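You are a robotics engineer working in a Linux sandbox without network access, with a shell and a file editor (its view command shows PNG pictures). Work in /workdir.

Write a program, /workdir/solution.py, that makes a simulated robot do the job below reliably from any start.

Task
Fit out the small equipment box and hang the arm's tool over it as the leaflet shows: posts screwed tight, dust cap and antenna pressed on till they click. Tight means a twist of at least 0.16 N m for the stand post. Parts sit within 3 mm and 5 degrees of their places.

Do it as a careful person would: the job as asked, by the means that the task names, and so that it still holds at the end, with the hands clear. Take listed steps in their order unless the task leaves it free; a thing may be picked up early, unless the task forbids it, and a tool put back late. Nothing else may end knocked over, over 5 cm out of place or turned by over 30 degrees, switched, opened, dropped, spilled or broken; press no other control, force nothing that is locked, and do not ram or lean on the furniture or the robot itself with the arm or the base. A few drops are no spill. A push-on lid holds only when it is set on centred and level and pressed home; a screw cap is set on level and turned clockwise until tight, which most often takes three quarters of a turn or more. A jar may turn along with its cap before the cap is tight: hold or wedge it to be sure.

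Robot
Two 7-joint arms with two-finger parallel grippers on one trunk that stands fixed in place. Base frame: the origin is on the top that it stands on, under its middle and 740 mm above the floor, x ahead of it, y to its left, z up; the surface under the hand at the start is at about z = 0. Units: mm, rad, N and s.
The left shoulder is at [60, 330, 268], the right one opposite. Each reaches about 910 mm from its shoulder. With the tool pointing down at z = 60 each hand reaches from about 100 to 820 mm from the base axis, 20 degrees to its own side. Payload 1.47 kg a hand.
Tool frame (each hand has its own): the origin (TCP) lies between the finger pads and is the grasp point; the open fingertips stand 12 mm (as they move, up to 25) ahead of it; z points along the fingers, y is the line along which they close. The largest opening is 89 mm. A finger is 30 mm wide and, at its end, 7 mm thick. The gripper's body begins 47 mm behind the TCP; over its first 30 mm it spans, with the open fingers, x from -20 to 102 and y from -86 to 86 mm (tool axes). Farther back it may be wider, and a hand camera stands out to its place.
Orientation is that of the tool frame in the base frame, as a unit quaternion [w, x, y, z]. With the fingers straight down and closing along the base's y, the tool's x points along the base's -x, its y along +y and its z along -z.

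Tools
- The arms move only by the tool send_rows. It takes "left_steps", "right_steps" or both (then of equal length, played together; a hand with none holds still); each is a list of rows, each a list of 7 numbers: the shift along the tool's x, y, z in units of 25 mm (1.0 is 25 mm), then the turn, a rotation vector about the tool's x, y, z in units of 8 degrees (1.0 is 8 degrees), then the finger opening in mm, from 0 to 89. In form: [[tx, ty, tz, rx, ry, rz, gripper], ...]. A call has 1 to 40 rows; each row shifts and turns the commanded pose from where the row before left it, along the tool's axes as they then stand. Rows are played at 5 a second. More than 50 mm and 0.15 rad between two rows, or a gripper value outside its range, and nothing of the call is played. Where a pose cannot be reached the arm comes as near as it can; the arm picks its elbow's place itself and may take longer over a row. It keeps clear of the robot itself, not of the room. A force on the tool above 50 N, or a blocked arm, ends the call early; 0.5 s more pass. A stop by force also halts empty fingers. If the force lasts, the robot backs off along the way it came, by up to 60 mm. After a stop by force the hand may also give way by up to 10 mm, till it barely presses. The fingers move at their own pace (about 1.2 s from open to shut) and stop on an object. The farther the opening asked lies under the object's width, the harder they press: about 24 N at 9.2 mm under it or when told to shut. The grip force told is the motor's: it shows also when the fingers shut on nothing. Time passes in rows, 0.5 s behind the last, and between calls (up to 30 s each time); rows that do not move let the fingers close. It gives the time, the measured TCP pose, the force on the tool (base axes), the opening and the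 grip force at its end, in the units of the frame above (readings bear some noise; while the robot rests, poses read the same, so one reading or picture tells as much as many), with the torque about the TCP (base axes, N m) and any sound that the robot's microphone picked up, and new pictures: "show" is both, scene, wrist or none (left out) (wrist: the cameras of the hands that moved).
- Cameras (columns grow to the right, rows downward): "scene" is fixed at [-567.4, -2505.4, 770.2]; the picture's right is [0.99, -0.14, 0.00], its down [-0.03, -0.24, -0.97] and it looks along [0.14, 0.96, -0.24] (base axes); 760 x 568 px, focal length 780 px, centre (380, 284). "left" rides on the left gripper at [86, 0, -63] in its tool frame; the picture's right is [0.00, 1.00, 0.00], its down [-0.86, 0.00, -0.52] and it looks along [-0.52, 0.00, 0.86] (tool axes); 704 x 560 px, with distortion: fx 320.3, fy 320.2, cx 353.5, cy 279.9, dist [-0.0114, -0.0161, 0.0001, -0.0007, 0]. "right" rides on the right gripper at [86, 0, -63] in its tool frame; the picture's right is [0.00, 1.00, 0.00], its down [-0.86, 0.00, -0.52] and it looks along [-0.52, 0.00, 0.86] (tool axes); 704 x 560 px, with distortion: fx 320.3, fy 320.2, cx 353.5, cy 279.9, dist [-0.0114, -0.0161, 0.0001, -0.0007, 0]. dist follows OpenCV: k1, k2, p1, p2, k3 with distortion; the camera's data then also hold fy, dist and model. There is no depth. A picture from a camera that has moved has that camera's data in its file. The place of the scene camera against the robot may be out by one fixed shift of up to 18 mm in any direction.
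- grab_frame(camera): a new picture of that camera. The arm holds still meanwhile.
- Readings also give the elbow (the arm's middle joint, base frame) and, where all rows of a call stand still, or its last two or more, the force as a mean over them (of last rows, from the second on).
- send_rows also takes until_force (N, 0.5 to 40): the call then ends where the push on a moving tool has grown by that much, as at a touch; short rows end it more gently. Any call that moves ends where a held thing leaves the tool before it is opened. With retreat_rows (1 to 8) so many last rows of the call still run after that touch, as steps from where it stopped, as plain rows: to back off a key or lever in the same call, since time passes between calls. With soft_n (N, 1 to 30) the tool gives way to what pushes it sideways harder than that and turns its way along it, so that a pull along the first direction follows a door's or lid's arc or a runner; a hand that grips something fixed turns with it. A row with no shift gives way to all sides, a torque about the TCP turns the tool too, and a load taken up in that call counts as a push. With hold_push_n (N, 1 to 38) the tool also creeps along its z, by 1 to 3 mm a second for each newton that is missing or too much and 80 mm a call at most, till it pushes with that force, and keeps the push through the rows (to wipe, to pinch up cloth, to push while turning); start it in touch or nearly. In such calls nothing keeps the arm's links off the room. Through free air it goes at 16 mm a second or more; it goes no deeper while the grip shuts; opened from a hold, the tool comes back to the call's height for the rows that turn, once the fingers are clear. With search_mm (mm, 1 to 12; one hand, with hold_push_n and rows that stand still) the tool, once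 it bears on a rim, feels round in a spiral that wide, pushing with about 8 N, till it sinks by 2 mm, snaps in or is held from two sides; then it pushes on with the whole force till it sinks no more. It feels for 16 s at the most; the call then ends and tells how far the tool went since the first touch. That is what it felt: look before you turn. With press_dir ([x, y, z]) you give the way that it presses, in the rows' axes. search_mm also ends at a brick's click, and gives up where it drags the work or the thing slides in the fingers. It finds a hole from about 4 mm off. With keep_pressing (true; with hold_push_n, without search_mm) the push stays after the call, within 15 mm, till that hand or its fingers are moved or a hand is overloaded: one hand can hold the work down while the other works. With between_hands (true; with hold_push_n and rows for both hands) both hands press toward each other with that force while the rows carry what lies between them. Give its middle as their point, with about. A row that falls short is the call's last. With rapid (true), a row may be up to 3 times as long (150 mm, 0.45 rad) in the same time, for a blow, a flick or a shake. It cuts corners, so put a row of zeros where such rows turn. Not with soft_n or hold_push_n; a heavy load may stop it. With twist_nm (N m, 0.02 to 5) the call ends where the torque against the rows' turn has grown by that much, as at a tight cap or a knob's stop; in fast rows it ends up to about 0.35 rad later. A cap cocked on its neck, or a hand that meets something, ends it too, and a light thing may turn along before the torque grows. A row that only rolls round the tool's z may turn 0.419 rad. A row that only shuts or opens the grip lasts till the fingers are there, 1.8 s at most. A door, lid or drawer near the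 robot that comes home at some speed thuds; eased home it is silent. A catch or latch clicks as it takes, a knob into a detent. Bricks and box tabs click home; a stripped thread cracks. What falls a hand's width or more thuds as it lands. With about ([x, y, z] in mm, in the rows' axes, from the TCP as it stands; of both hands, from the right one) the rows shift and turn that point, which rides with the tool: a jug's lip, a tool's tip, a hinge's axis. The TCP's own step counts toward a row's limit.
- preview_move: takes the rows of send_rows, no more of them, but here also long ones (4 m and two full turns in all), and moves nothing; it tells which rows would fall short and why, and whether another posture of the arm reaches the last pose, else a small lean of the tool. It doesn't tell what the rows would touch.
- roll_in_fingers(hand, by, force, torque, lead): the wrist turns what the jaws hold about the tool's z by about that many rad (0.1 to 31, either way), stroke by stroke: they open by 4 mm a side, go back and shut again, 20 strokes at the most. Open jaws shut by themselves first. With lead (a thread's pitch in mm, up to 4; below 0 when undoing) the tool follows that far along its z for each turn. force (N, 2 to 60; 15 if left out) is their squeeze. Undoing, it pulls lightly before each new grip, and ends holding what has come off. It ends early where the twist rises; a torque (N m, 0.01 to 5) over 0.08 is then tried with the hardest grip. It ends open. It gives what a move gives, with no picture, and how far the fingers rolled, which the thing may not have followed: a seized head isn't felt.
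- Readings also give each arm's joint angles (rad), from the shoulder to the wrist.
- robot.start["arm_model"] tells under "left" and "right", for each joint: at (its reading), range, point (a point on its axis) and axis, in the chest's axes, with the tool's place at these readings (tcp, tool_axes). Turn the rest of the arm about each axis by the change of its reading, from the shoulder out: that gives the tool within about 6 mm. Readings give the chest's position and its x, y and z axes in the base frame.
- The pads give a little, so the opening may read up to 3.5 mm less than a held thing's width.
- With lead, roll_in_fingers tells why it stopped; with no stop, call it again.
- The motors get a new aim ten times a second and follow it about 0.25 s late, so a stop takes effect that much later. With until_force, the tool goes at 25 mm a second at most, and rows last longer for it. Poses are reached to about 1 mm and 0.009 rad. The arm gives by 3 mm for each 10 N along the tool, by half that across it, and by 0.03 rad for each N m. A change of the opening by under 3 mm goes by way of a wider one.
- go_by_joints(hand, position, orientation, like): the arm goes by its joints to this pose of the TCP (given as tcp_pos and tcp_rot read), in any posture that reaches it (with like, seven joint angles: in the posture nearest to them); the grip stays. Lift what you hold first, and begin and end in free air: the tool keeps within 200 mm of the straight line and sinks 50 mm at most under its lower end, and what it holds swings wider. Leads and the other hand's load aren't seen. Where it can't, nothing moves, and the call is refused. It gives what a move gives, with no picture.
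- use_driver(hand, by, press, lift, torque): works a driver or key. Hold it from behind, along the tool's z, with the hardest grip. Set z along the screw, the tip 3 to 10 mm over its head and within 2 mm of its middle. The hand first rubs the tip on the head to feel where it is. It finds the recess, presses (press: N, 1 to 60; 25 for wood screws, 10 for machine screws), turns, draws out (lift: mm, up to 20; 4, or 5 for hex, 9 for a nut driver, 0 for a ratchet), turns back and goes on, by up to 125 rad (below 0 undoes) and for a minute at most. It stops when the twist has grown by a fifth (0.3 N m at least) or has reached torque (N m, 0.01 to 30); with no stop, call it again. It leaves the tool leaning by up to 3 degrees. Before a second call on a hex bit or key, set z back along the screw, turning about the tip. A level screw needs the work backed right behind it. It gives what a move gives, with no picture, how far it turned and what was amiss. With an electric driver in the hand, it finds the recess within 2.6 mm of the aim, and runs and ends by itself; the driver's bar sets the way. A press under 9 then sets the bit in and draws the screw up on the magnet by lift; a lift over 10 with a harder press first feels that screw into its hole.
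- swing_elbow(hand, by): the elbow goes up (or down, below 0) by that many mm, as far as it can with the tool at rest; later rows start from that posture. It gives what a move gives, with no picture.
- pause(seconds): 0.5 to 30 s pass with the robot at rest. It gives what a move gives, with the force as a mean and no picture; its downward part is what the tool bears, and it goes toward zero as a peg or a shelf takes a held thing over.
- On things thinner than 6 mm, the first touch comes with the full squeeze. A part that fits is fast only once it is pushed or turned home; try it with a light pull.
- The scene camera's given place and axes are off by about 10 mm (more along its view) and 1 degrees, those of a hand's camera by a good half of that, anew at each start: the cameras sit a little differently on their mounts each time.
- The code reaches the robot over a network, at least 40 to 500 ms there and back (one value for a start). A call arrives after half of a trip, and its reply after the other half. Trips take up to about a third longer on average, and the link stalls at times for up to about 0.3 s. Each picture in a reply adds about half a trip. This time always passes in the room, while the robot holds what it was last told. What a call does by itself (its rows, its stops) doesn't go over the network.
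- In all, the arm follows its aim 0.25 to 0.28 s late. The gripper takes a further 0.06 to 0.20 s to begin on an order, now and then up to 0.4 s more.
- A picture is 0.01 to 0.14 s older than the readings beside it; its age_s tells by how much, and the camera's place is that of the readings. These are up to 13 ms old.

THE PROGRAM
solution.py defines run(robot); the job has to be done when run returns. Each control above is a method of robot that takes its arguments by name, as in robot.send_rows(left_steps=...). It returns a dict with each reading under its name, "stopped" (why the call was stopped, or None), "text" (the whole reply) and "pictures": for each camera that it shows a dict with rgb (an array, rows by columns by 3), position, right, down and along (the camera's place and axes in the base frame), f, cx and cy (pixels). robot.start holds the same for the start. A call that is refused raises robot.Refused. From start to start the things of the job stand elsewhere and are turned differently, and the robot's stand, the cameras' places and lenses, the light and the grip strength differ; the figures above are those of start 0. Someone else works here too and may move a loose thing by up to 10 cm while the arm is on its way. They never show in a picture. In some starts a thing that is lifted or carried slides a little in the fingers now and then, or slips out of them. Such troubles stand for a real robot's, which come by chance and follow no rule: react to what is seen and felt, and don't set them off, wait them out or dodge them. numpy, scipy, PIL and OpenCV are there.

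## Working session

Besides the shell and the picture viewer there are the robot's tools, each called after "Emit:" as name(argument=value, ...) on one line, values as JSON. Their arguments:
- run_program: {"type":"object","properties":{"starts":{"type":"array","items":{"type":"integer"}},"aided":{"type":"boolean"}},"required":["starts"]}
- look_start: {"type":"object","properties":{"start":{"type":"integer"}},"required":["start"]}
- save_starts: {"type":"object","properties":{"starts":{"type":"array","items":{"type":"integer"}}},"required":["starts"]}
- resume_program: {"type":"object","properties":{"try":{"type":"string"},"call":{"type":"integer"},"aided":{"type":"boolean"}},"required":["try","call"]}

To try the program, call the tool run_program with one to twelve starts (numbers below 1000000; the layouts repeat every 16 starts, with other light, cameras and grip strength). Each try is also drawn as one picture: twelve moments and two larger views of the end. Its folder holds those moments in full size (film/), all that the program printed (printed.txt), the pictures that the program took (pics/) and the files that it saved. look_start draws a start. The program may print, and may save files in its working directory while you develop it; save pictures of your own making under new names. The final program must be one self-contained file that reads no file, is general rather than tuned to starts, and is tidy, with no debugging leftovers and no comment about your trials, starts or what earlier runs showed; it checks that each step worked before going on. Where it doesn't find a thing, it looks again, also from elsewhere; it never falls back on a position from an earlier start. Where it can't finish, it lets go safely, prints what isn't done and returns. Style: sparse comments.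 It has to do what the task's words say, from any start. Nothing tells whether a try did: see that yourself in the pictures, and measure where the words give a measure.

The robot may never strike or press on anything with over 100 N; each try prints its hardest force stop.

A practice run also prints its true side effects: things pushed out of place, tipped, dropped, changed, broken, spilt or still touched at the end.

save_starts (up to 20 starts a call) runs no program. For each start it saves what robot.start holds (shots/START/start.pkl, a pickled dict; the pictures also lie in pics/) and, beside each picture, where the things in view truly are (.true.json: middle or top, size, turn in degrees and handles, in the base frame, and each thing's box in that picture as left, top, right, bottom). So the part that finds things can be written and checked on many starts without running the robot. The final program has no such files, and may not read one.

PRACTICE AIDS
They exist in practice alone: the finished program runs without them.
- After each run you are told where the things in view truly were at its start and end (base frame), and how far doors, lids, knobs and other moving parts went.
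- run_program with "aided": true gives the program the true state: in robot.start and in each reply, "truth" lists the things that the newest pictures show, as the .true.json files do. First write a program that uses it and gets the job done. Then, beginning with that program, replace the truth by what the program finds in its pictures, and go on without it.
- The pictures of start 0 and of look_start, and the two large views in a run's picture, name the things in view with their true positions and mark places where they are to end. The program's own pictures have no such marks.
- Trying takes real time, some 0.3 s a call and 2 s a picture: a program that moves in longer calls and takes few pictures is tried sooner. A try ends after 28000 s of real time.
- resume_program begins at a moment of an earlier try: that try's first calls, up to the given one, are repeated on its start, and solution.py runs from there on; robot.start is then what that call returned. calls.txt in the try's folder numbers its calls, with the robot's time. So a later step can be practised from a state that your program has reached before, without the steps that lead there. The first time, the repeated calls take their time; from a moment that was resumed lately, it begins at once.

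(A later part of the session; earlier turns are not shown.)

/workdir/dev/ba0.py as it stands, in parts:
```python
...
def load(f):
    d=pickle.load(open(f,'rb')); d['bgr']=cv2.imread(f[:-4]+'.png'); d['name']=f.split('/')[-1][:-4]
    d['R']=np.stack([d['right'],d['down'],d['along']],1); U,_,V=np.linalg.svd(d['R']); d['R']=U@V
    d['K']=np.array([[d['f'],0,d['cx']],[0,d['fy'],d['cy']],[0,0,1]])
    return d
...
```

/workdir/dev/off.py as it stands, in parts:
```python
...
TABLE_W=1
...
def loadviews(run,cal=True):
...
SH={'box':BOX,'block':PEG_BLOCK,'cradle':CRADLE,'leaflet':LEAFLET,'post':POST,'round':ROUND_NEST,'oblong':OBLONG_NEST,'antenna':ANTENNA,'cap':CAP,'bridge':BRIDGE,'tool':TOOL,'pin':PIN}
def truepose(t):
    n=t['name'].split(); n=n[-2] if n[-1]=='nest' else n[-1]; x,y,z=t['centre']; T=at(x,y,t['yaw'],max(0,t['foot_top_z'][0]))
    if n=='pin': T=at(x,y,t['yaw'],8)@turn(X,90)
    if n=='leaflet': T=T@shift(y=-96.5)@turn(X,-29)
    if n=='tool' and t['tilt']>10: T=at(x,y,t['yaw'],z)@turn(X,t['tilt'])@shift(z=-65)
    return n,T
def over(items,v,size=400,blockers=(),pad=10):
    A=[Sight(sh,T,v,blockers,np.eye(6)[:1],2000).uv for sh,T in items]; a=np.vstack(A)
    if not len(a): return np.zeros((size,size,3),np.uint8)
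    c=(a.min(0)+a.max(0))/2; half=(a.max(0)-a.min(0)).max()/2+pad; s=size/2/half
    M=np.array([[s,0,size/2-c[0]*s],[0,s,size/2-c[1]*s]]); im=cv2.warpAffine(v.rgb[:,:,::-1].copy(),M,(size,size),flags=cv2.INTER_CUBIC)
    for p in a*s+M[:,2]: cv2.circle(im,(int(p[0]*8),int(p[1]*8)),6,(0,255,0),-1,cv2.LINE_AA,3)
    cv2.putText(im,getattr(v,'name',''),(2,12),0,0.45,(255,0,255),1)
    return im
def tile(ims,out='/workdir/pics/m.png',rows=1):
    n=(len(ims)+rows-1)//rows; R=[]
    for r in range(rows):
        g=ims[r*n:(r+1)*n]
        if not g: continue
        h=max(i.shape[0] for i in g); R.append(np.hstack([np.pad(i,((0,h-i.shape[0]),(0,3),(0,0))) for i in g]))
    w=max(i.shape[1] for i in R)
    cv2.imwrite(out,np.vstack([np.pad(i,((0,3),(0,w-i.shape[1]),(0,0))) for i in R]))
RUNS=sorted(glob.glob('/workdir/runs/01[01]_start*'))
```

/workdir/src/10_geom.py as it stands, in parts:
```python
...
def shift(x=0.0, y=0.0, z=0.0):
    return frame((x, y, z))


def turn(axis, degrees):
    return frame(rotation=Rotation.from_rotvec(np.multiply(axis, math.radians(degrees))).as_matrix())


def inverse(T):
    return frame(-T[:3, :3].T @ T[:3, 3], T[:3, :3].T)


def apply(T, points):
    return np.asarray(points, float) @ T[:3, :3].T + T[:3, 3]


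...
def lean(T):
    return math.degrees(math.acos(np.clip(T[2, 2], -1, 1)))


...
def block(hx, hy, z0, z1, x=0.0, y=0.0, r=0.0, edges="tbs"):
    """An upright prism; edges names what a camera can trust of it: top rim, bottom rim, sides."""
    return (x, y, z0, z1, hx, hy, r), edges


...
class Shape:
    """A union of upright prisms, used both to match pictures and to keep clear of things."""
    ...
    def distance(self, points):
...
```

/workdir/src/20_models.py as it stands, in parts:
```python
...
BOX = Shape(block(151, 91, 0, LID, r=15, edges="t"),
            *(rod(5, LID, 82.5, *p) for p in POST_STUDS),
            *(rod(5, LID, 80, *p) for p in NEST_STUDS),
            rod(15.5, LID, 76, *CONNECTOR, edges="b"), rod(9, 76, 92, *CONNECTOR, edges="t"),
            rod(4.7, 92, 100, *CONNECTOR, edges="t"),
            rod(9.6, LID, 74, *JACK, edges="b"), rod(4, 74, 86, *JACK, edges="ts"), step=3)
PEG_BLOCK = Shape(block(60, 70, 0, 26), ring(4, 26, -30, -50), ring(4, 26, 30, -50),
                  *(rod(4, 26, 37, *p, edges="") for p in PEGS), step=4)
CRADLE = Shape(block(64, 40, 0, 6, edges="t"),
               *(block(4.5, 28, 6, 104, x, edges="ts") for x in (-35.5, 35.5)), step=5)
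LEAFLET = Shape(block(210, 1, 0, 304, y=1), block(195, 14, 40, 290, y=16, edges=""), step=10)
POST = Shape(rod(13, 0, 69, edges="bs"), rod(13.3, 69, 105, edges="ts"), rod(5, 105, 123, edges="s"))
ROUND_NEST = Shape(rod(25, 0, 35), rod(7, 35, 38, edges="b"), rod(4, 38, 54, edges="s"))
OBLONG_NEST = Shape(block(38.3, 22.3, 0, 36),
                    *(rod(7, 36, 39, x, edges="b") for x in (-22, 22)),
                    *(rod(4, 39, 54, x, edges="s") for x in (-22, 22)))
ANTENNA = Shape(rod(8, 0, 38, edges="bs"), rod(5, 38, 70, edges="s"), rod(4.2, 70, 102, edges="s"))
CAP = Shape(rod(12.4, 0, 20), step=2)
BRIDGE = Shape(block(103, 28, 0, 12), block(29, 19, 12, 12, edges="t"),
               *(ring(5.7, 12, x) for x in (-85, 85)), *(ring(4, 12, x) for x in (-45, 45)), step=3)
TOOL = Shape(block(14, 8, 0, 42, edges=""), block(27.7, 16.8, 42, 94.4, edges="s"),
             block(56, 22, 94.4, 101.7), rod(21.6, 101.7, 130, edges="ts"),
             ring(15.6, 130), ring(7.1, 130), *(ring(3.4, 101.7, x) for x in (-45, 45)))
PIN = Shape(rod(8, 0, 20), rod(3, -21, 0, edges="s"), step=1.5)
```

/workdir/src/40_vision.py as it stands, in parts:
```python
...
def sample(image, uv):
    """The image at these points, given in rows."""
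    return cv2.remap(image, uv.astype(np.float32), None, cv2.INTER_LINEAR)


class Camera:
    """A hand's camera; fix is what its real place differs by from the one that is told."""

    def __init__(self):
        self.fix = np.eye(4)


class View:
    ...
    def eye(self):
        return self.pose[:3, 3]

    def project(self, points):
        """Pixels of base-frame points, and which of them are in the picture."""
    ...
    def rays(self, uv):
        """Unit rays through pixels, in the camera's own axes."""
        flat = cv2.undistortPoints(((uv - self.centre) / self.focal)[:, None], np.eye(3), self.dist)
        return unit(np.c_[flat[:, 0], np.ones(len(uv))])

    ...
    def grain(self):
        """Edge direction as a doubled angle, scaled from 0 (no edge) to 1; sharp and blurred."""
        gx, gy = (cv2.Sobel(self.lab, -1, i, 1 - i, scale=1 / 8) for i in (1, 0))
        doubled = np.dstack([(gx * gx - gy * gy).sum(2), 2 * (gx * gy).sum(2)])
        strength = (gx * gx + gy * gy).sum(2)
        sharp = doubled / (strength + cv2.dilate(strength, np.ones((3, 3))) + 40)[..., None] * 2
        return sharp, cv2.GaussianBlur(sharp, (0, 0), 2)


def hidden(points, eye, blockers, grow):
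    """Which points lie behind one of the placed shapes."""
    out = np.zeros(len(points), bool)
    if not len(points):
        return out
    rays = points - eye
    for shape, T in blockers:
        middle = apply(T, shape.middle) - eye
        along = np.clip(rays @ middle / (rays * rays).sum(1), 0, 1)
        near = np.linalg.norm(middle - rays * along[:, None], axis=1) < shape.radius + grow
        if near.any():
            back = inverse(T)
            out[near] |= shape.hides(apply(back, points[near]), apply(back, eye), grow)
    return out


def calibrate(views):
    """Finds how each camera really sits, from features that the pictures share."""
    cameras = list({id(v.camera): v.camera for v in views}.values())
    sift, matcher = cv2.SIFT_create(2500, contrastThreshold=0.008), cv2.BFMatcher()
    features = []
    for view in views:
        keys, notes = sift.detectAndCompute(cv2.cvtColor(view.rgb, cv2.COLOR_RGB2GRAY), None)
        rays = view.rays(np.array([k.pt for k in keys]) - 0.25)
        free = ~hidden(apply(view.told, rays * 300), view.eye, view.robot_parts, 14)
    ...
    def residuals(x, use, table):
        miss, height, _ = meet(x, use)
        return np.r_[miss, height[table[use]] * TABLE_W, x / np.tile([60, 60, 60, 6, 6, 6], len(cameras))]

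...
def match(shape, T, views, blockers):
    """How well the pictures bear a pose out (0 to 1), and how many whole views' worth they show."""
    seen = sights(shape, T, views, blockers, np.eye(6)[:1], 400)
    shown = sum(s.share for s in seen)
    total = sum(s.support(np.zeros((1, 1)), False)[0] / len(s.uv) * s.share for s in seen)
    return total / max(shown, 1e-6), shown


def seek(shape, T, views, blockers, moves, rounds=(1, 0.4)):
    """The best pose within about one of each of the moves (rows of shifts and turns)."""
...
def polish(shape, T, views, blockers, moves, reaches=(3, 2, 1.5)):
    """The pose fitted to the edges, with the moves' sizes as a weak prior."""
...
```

View /workdir/pics/m.png

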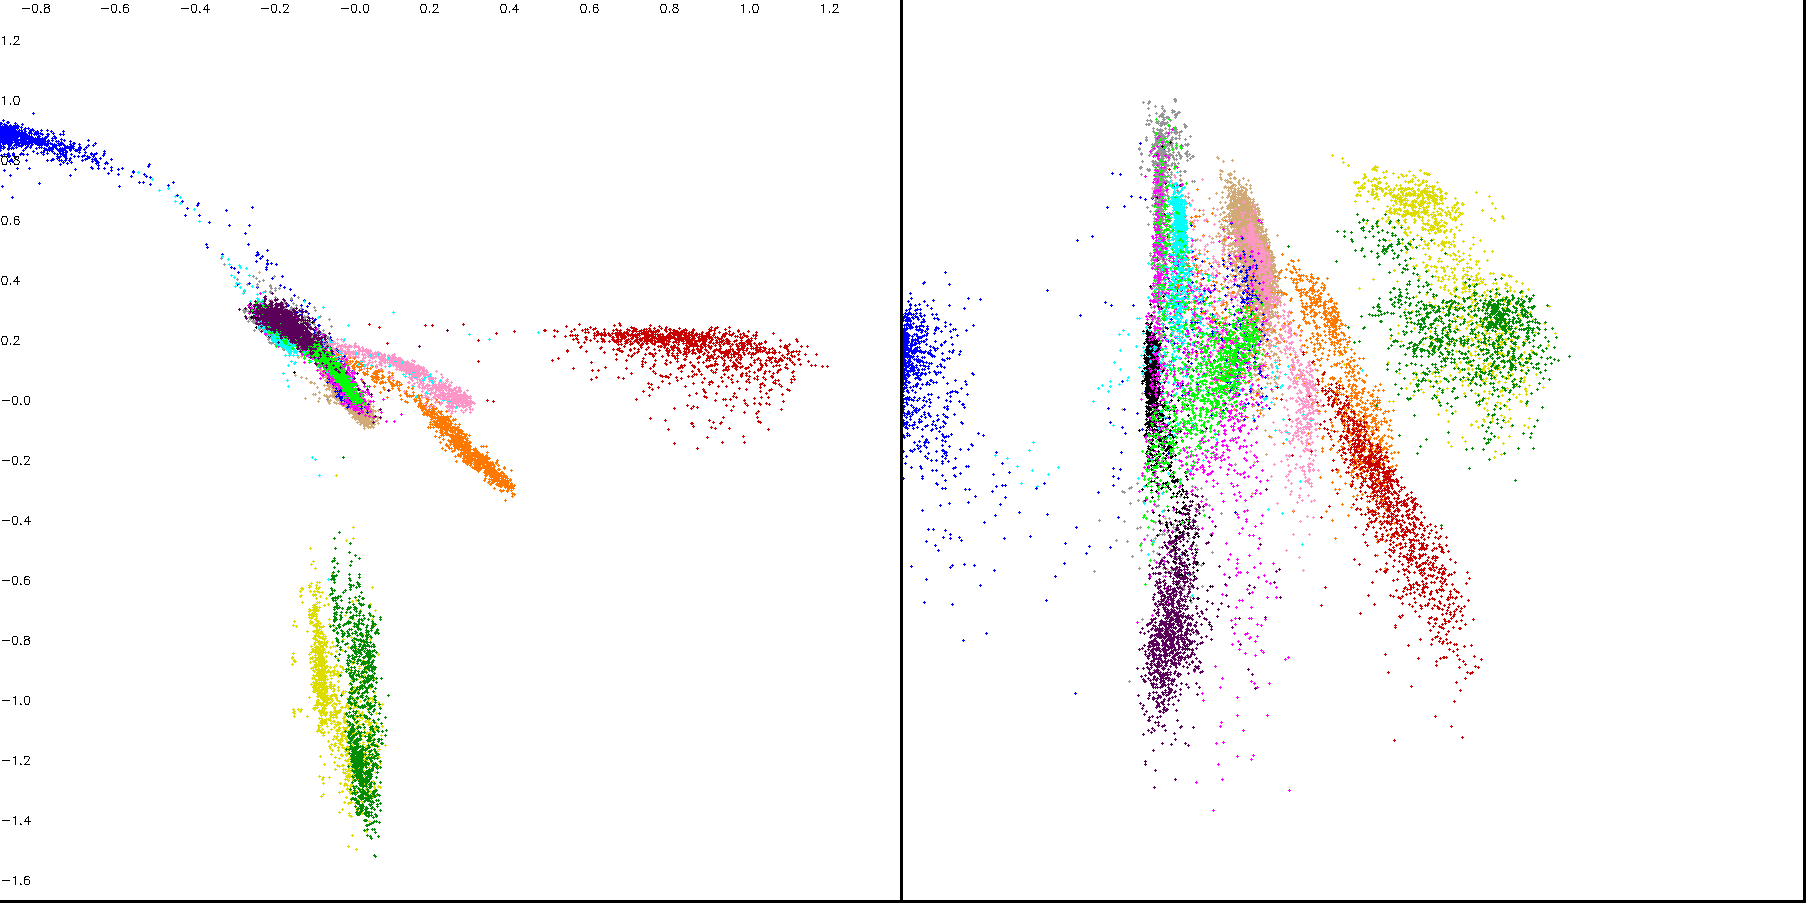

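```bash
cd /workdir && python - <<'EOF'
s=open('src/40_vision.py').read()
s=s.replace('''class Camera:
    """A hand's camera; fix is what its real place differs by from the one that is told."""

    def __init__(self):
        self.fix = np.eye(4)
''','''class Camera:
    """A hand's camera: how its place differs from the one told, and how the table looks to it."""

    def __init__(self):
        self.fix, self.wood = np.eye(4), np.zeros(3, np.float32)
''')
s=s.replace('''        return sharp, cv2.GaussianBlur(sharp, (0, 0), 2)
''','''        return sharp, cv2.GaussianBlur(sharp, (0, 0), 2)

    def tints(self):
        """Red and blue against green, and brightness, as logarithms."""
        r, g, b = np.log(cv2.GaussianBlur(self.rgb, (0, 0), 0.8).astype(np.float32) + 8).transpose(2, 0, 1)
        return np.dstack([r - g, b - g, g])

    @cached_property
    def paints(self):
        """Each pixel's paint; UNSEEN where the robot itself is in the way."""
        red, blue, light = (self.tints() - self.camera.wood).transpose(2, 0, 1)
        paints = np.select(
            [red < -0.5, red > 0.5, (blue < -0.5) & (red < 0.2), (red > 0.08) & (red + blue > 0.21),
             red > 0.14, light < -1.05, light < -0.3, blue < 0.1],
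            [BLUE, RED, YELLOW, SALMON, ORANGE, DARK, GREY, WOOD], LIGHT).astype(np.uint8)
        w, h = self.size // 8
        uv = np.stack(np.meshgrid(np.arange(w), np.arange(h)), -1).reshape(-1, 2) * 8 + 3.5
        own = hidden(apply(self.pose, self.rays(uv) * 250), self.eye, self.robot_parts, 3)
        own = cv2.resize(own.reshape(h, w).astype(np.uint8), paints.shape[::-1], interpolation=cv2.INTER_NEAREST)
        paints[own > 0] = UNSEEN
        return paints
''')
s=s.replace('''def calibrate(views):''','''def balance(camera, views):
    """Learns the table's colour as this camera shows it."""
    table = np.mgrid[0:600:15, -500:500:15, 0:1].reshape(3, -1).T.astype(float)
    tints = []
    for view in views:
        uv, shown = view.project(table)
        tints.append(sample(view.tints(), uv[shown][None])[0])
    tints = np.vstack(tints)
    warmth = tints[:, 0] - tints[:, 1]
    camera.wood = np.median(tints[warmth > np.percentile(warmth, 80) - 0.15], 0)


def calibrate(views):''')
s=s.replace(' * TABLE_W','')
open('src/40_vision.py','w').write(s)
EOF
cat >> src/20_models.py <<'EOF'

UNSEEN, WOOD, LIGHT, GREY, DARK, RED, ORANGE, SALMON, YELLOW, BLUE = range(10)


def lying(height, tilt=90):
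    return shift(z=height) @ turn(X, tilt)


class Kind:
    """A sort of thing. It looks the same every so many degrees (0: round); rests are its stable poses."""

    def __init__(self, name, shape, paints, symmetry, rests=(np.eye(4),)):
        self.name, self.shape, self.paints, self.symmetry, self.rests = name, shape, paints, symmetry, rests


METAL = (LIGHT, GREY, DARK)
KINDS = {kind.name: kind for kind in (
    Kind("box", BOX, METAL, 360),
    Kind("leaflet", LEAFLET, (LIGHT, GREY), 360, (turn(X, -29),)),
    Kind("peg block", PEG_BLOCK, (GREY, DARK), 360),
    Kind("cradle", CRADLE, (YELLOW,), 180),
    Kind("bridge", BRIDGE, (BLUE,), 180),
    Kind("tool", TOOL, METAL, 180, (np.eye(4), lying(8, 72))),
    Kind("round nest", ROUND_NEST, (ORANGE,), 0),
    Kind("oblong nest", OBLONG_NEST, (SALMON,), 180),
    Kind("cap", CAP, (YELLOW,), 0),
    Kind("pin", PIN, (RED,), 0, (lying(8),)),
    Kind("post", POST, (LIGHT, GREY), 0, (shift(z=26),)),
    Kind("antenna", ANTENNA, (DARK,), 0, (shift(z=26),)))}
EOF
cat > src/45_find.py <<'EOF'


# ---------------------------------------------------------------- finding things

BENCH = ((-120, -720), (780, 720))
CELL = 4


class Votes:
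    """What paints a set of views shows at each spot over a patch of the bench, level by level."""

    def __init__(self, views, patch=BENCH):
        self.views, self.counts = views, {}
        self.spots = np.stack(np.meshgrid(*(np.arange(a, b, CELL, dtype=float) for a, b in zip(*patch)),
                                          indexing="ij"), -1)

    def level(self, z):
        return np.dstack([self.spots, np.full(self.spots.shape[:2], z)])

    def likeness(self, paints, z, taken):
        """From below -1 where the table is seen through a spot, to 1 where it has these paints."""
        points = self.level(z)
        if z not in self.counts:
            counts = np.zeros((BLUE + 1, *points.shape[:2]), np.uint8)
            for view in self.views:
                uv, shown = view.project(points)
                u, v = np.rint(uv[shown]).astype(int).T
                counts[(view.paints[v, u], *np.nonzero(shown))] += 1
            self.counts[z] = counts
        counts = self.counts[z].astype(np.float32)
        like, wood = counts[list(paints)].sum(0), counts[WOOD]
        other = counts[WOOD + 1:].sum(0) - like
        likeness = (like - 1.5 * wood) / (like + wood + 0.5 * other + 0.3)
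        for shape, T in taken:
            near = np.linalg.norm(points - apply(T, shape.middle), axis=2) < shape.radius
            near[near] = shape.distance(apply(inverse(T), points[near])) < 2
            likeness[near] = np.minimum(likeness[near], 0)
        return likeness

    def guesses(self, kind, rest, taken, most):
        """Poses at which the thing, resting so, would explain the paints best."""
        shape, middle = kind.shape, apply(rest, kind.shape.middle)
        rest = shift(-middle[0], -middle[1]) @ rest
        cloud = shape.middle + np.random.default_rng(0).uniform(-1, 1, (20000, 3)) * shape.radius
        heights = apply(rest, cloud[shape.distance(cloud) < 0])[:, 2]
        levels = sorted({4 + 8 * int(z // 8) for z in np.percentile(heights, (45, 70, 88))})
        stride = 2 if shape.radius > 150 else 1
        maps = [self.likeness(kind.paints, z, taken)[::stride, ::stride] for z in levels]
        n = math.ceil((shape.radius + 16) / CELL / stride)
        around = np.mgrid[-n:n + 1, -n:n + 1, 0:1][..., 0].transpose(1, 2, 0) * CELL * stride
        span = 360 if lean(rest) > 1 else kind.symmetry
        yaws = np.linspace(0, span, round(span * max(shape.radius, 28) / 800) or 1, endpoint=False)
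        scores = np.zeros((len(yaws), *maps[0].shape), np.float32)
        for score, yaw in zip(scores, yaws):
            for z, likeness in zip(levels, maps):
                d = shape.distance(apply(inverse(turn(Z, yaw) @ rest), around + Z * z))
                inside, outside = np.clip(0.5 - d / CELL, 0, 1), (d > 4) & (d < 16)
                kernel = inside / max(inside.sum(), 1) - 0.4 * outside / outside.sum()
                score += cv2.filter2D(likeness, -1, kernel.astype(np.float32)) / len(levels)
        spots, found, best = self.spots[::stride, ::stride], [], scores.max()
        while len(found) < most and scores.max() > max(0.2, 0.6 * best):
            k, i, j = np.unravel_index(scores.argmax(), scores.shape)
            found.append((float(scores[k, i, j]), shift(*spots[i, j]) @ turn(Z, yaws[k]) @ rest))
            alike = np.abs((yaws - yaws[k] + span / 2) % max(span, 1) - span / 2) < 25
            near = np.linalg.norm(spots - spots[i, j], axis=2) < 8 + 0.25 * shape.radius
            scores[alike[:, None, None] & near] = -1
        return found


def freedom(kind, T, size, tilting=False):
    """The moves a thing has where it rests, each shifting it by about so many mm."""
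    angle = math.degrees(size / kind.shape.radius)
    moves = [np.r_[size * X, 0, 0, 0], np.r_[size * Y, 0, 0, 0]]
    if kind.symmetry or lean(T) > 20:
        moves.append(np.r_[0, 0, 0, angle * Z])
    if tilting:
        across = [axis for axis in T[:3, :3].T[:3 if kind.symmetry else 2]]
        moves = moves[:2] + [np.r_[size * Z, 0, 0, 0]] + [np.r_[0, 0, 0, angle * axis] for axis in across]
    return np.array(moves)


def nearest(views, point, count):
    """The views that show a point best."""
    shown = [v for v in views if v.project(point)[1] and not hidden(point[None], v.eye, v.robot_parts, 0)[0]]
    return sorted(shown or views, key=lambda v: np.linalg.norm(v.eye - point))[:count]


def find(kind, votes, others):
    """The best supported pose of a thing among the others, with its score."""
    tried = []
    for rest in kind.rests:
        tilting = rest is not kind.rests[0] and lean(rest) > 1
        for vote, T in votes.guesses(kind, rest, others, 10):
            views = nearest(votes.views, apply(T, kind.shape.middle), 7)
            T = seek(kind.shape, T, views, others, freedom(kind, T, 6 + kind.shape.radius / 15, tilting), (1,))
            score, shown = match(kind.shape, T, views, others)
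            tried.append((score * shown / (shown + 0.3) * vote ** 0.5, T, tilting))
    best = 0.0, None
    for _, T, tilting in sorted(tried, key=lambda t: -t[0])[:3]:
        views = nearest(votes.views, apply(T, kind.shape.middle), 10)
        T = seek(kind.shape, T, views, others, freedom(kind, T, 8 if tilting else 4, tilting))
        T = polish(kind.shape, T, views, others, freedom(kind, T, 4, tilting))
        score, shown = match(kind.shape, T, views, others)
        if score * shown / (shown + 0.1) > best[0]:
            best = score * shown / (shown + 0.1), T
    return best
EOF
cat > /tmp/a.py <<'EOF'
exec(open('/workdir/dev/off.py').read())
BASES=[(Shape(rod(63,0,12),rod(46,0,300)),shift(60,s*330)) for s in (1,-1)]
NM={'peg block':'block','round nest':'round','oblong nest':'oblong'}
for run in [RUNS[int(a)] for a in sys.argv[1:]]:
    V,truth=loadviews(run); things=[truepose(t) for t in truth]
    views=[v for n,v in V.items() if n[1]=='0']
    for c in 'LR':
        vs=[v for v in views if v.name[0]==c]
        if vs: balance(vs[0].camera,vs)
    t0=time.time(); votes=Votes(views); others=BASES+POLE; out=[]
    for name in ['box','leaflet','peg block','cradle','bridge','tool','round nest','oblong nest','cap','pin','pin','post','post','antenna']:
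        k=KINDS[name]; t=time.time(); s,T=find(k,votes,others)
        if T is None: out.append(f'{name} NONE'); continue
        others=others+[(k.shape,T)]
        G=[P for n,P in things if n==NM.get(name,name)]; P=min(G,key=lambda P:np.linalg.norm(apply(P,k.shape.middle)-apply(T,k.shape.middle)))
        e=np.linalg.norm(apply(P,k.shape.middle)-apply(T,k.shape.middle))
        a=min(gap(P@turn(Z,y),T)[1] for y in range(0,360,k.symmetry)) if k.symmetry else math.degrees(math.acos(min(1,P[:3,2]@T[:3,2])))
        out.append(f"{'!!' if e>2 or a>4 else ''}{name[:4]} {s:.2f} {e:.1f}/{a:.0f}")
    print(run[-2:],' | '.join(out),round(time.time()-t0))
EOF
(python /tmp/a.py 0 1 2 3 4 5 6 7 > /tmp/o1 2>&1 & python /tmp/a.py 8 9 10 11 12 13 14 15 > /tmp/o2 2>&1; wait; cat /tmp/o1 /tmp/o2)
```

```text
16 box 0.65 0.3/0 | !!leaf 0.29 244.2/180 | peg  0.69 0.4/0 | crad 0.62 0.4/0 | brid 0.84 0.7/0 | tool 0.62 0.7/0 | roun 0.74 0.6/0 | oblo 0.64 0.7/0 | cap 0.82 0.6/0 | pin 0.48 0.8/1 | pin 0.47 0.8/1 | post 0.61 0.3/0 | post 0.58 0.5/0 | ante 0.76 0.5/0 44
17 box 0.65 0.1/0 | !!leaf 0.19 764.1/97 | peg  0.71 1.0/0 | crad 0.63 0.3/0 | brid 0.84 0.6/0 | tool 0.62 0.2/0 | roun 0.71 0.5/0 | oblo 0.53 0.4/0 | cap 0.79 0.3/0 | pin 0.52 0.6/2 | pin 0.49 0.9/0 | !!post 0.60 325.6/0 | post 0.57 0.5/0 | ante 0.75 0.9/0 34
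18 box 0.67 1.0/0 | !!leaf 0.18 600.3/90 | peg  0.71 0.7/0 | crad 0.62 1.0/0 | brid 0.82 1.0/0 | tool 0.61 1.0/0 | roun 0.73 1.0/0 | oblo 0.60 0.9/0 | cap 0.80 0.8/0 | pin 0.49 1.1/2 | pin 0.49 0.1/2 | post 0.55 0.6/0 | !!post 0.54 695.1/0 | ante 0.77 0.5/0 26
19 box 0.67 0.9/0 | !!leaf 0.25 659.9/87 | peg  0.73 0.7/0 | crad 0.61 1.1/0 | brid 0.84 0.9/0 | tool 0.64 0.7/0 | roun 0.72 1.2/0 | oblo 0.61 1.1/0 | cap 0.78 0.6/0 | pin 0.55 0.9/0 | pin 0.50 0.7/1 | post 0.59 1.2/0 | post 0.61 0.6/0 | ante 0.76 0.5/0 29
20 box 0.66 0.8/0 | !!leaf 0.17 216.9/176 | peg  0.71 0.7/1 | crad 0.59 0.9/0 | brid 0.82 1.0/0 | tool 0.64 0.9/0 | roun 0.71 1.1/0 | oblo 0.61 1.0/0 | cap 0.79 0.9/0 | pin 0.51 0.5/0 | pin 0.49 0.9/0 | post 0.64 0.8/0 | post 0.56 0.8/0 | ante 0.76 0.6/0 31
21 box 0.65 0.7/0 | !!leaf 0.16 574.7/95 | peg  0.73 0.3/0 | crad 0.59 0.7/0 | brid 0.80 0.6/0 | tool 0.67 0.8/0 | roun 0.74 0.5/0 | oblo 0.63 0.2/0 | cap 0.80 0.7/0 | pin 0.50 0.9/1 | pin 0.48 0.5/1 | !!post 0.64 414.6/0 | post 0.60 0.8/0 | ante 0.72 0.1/0 31
22 box 0.65 0.2/0 | leaf 0.58 1.9/0 | peg  0.68 0.5/0 | crad 0.54 0.8/0 | brid 0.83 0.2/0 | !!tool 0.10 48.4/8 | roun 0.69 1.1/0 | oblo 0.62 0.7/0 | cap 0.78 0.4/0 | pin 0.46 0.2/1 | pin 0.44 0.5/0 | post 0.62 0.4/0 | post 0.57 0.1/0 | ante 0.71 0.5/0 32
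23 box 0.65 0.1/0 | !!leaf 0.17 291.5/179 | peg  0.69 0.1/0 | crad 0.63 0.2/0 | brid 0.85 0.3/0 | tool 0.66 0.7/0 | roun 0.72 0.8/0 | oblo 0.59 0.4/0 | cap 0.78 0.4/0 | pin 0.48 0.5/1 | pin 0.48 0.2/0 | post 0.62 0.4/0 | post 0.54 0.4/0 | ante 0.74 0.2/0 29
24 box 0.67 0.3/0 | !!leaf 0.32 214.0/179 | peg  0.71 0.1/0 | crad 0.64 0.2/0 | brid 0.84 0.7/0 | tool 0.67 0.7/0 | roun 0.72 0.5/0 | oblo 0.61 0.3/1 | cap 0.80 0.9/0 | pin 0.54 0.8/0 | pin 0.46 0.8/2 | post 0.63 0.4/0 | !!post 0.61 412.0/0 | ante 0.74 0.2/0 44
Traceback (most recent call last):
  File "/tmp/a.py", line 15, in <module>
    G=[P for n,P in things if n==NM.get(name,name)]; P=min(G,key=lambda P:np.linalg.norm(apply(P,k.shape.middle)-apply(T,k.shape.middle)))
                                                       ~~~^^^^^^^^^^^^^^^^^^^^^^^^^^^^^^^^^^^^^^^^^^^^^^^^^^^^^^^^^^^^^^^^^^^^^^^^^^^^^^^^
ValueError: min() iterable argument is empty
```

```bash
cd /workdir && python - <<'EOF'
s=open('src/20_models.py').read()
s=s.replace('''block(195, 14, 40, 290, y=16, edges=""), step=10)''','''block(207, 70, 3, 130, y=72, edges=""), step=10)''')
s=s.replace('(np.eye(4), lying(8, 72))','(np.eye(4), lying(13, 66, Y), lying(14, 85))')
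s=s.replace('''def lying(height, tilt=90):
    return shift(z=height) @ turn(X, tilt)''','''def lying(height, tilt=90, axis=X):
    return shift(z=height) @ turn(axis, tilt)''')
open('src/20_models.py','w').write(s)
s=open('dev/off.py').read()
s=s.replace("@turn(X,t['tilt'])@shift(z=-65)","@turn(Y,t['tilt'])@shift(z=-65)")
open('dev/off.py','w').write(s)
EOF
sed -i 's/^        G=\[P for n,P in things if n==NM.get(name,name)\]; P=/        G=[P for n,P in things if n==NM.get(name,name)] or [T]; P=/' /tmp/a.py; cp /tmp/a.py dev/tfind.py
cat > /tmp/b.py <<'EOF'
exec(open('/workdir/dev/off.py').read())
run='/workdir/runs/005_start0'
V,truth=loadviews(run,False); print(calibrate(list(V.values()))); np.save(run+'/fix.npy',[V['L00'].camera.fix,V['R00'].camera.fix])
truth=json.load(open('/workdir/shots/0/pics/000_scene.true.json'))['things']; _,truth=loadviews(RUNS[0])
things=[truepose(t) for t in truth]; W=[(SH[n],T) for n,T in things]; ims=[]; done=set()
for i,(n,T) in enumerate(things):
    if n in done or n in('leaflet','cradle','block'): continue
    done.add(n); o=W[:i]+W[i+1:]; sh=SH[n]
    vs=nearest(list(V.values()),apply(T,sh.middle),10)
    T=polish(sh,T,vs,o,np.diag([3,3,3,3,3,3.])[[0,1,5]]); print(n,match(sh,T,vs[:3],o))
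    ims+=[over([(sh,T)],v,330,o) for v in vs[:2]]
tile(ims,rows=3)
EOF
python /tmp/b.py & python dev/tfind.py 6 1 13; wait
```

```text
(array([  0.45,  -0.5 ,  -6.6 ,   0.2 ,  -0.62,  -0.37,   2.13,  -4.35, -10.04,  -0.06,   0.14,  -0.03]), np.int64(5819), np.int64(2387), np.float64(0.17778358234209513))
round (np.float64(0.7618722233541488), np.float64(3.0))
oblong (np.float64(0.6985026023990681), np.float64(2.9735449735449735))
pin (np.float64(0.5130248441030208), np.float64(3.0))
bridge (np.float64(0.8873915614127421), np.float64(3.0))
tool (np.float64(0.6672922914002324), np.float64(2.782493368700265))
cap (np.float64(0.8164771420778952), np.float64(3.0))
antenna (np.float64(0.5056391166710923), np.float64(2.6549491211840888))
post (np.float64(0.4542428966288212), np.float64(2.6717947259248884))
box (np.float64(0.6628447780856209), np.float64(2.229205122928111))
22 box 0.65 0.2/0 | leaf 0.58 1.7/0 | peg  0.68 0.5/0 | crad 0.54 0.8/0 | brid 0.83 0.2/0 | tool 0.50 0.8/0 | roun 0.69 1.1/0 | oblo 0.62 0.7/0 | cap 0.78 0.4/0 | pin 0.46 0.2/1 | pin 0.44 0.5/0 | post 0.62 0.4/0 | post 0.57 0.1/0 | ante 0.71 0.5/0 51
17 box 0.65 0.1/0 | !!leaf 0.61 2.6/1 | peg  0.71 1.0/0 | crad 0.63 0.3/0 | brid 0.84 0.6/0 | tool 0.62 0.2/0 | roun 0.71 0.5/0 | oblo 0.53 0.4/0 | cap 0.79 0.3/0 | pin 0.52 0.6/2 | pin 0.49 0.9/0 | !!post 0.60 325.6/0 | post 0.57 0.5/0 | ante 0.75 0.9/0 36
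29 box 0.65 1.1/0 | !!leaf 0.55 2.3/0 | peg  0.70 1.2/0 | crad 0.62 1.6/0 | brid 0.84 1.4/0 | tool 0.63 1.4/0 | roun 0.68 1.6/0 | oblo 0.63 1.7/0 | cap 0.81 1.7/0 | pin 0.50 1.6/1 | pin 0.48 1.2/1 | post 0.61 1.4/0 | post 0.60 0.6/0 | ante 0.76 0.9/0 36
```

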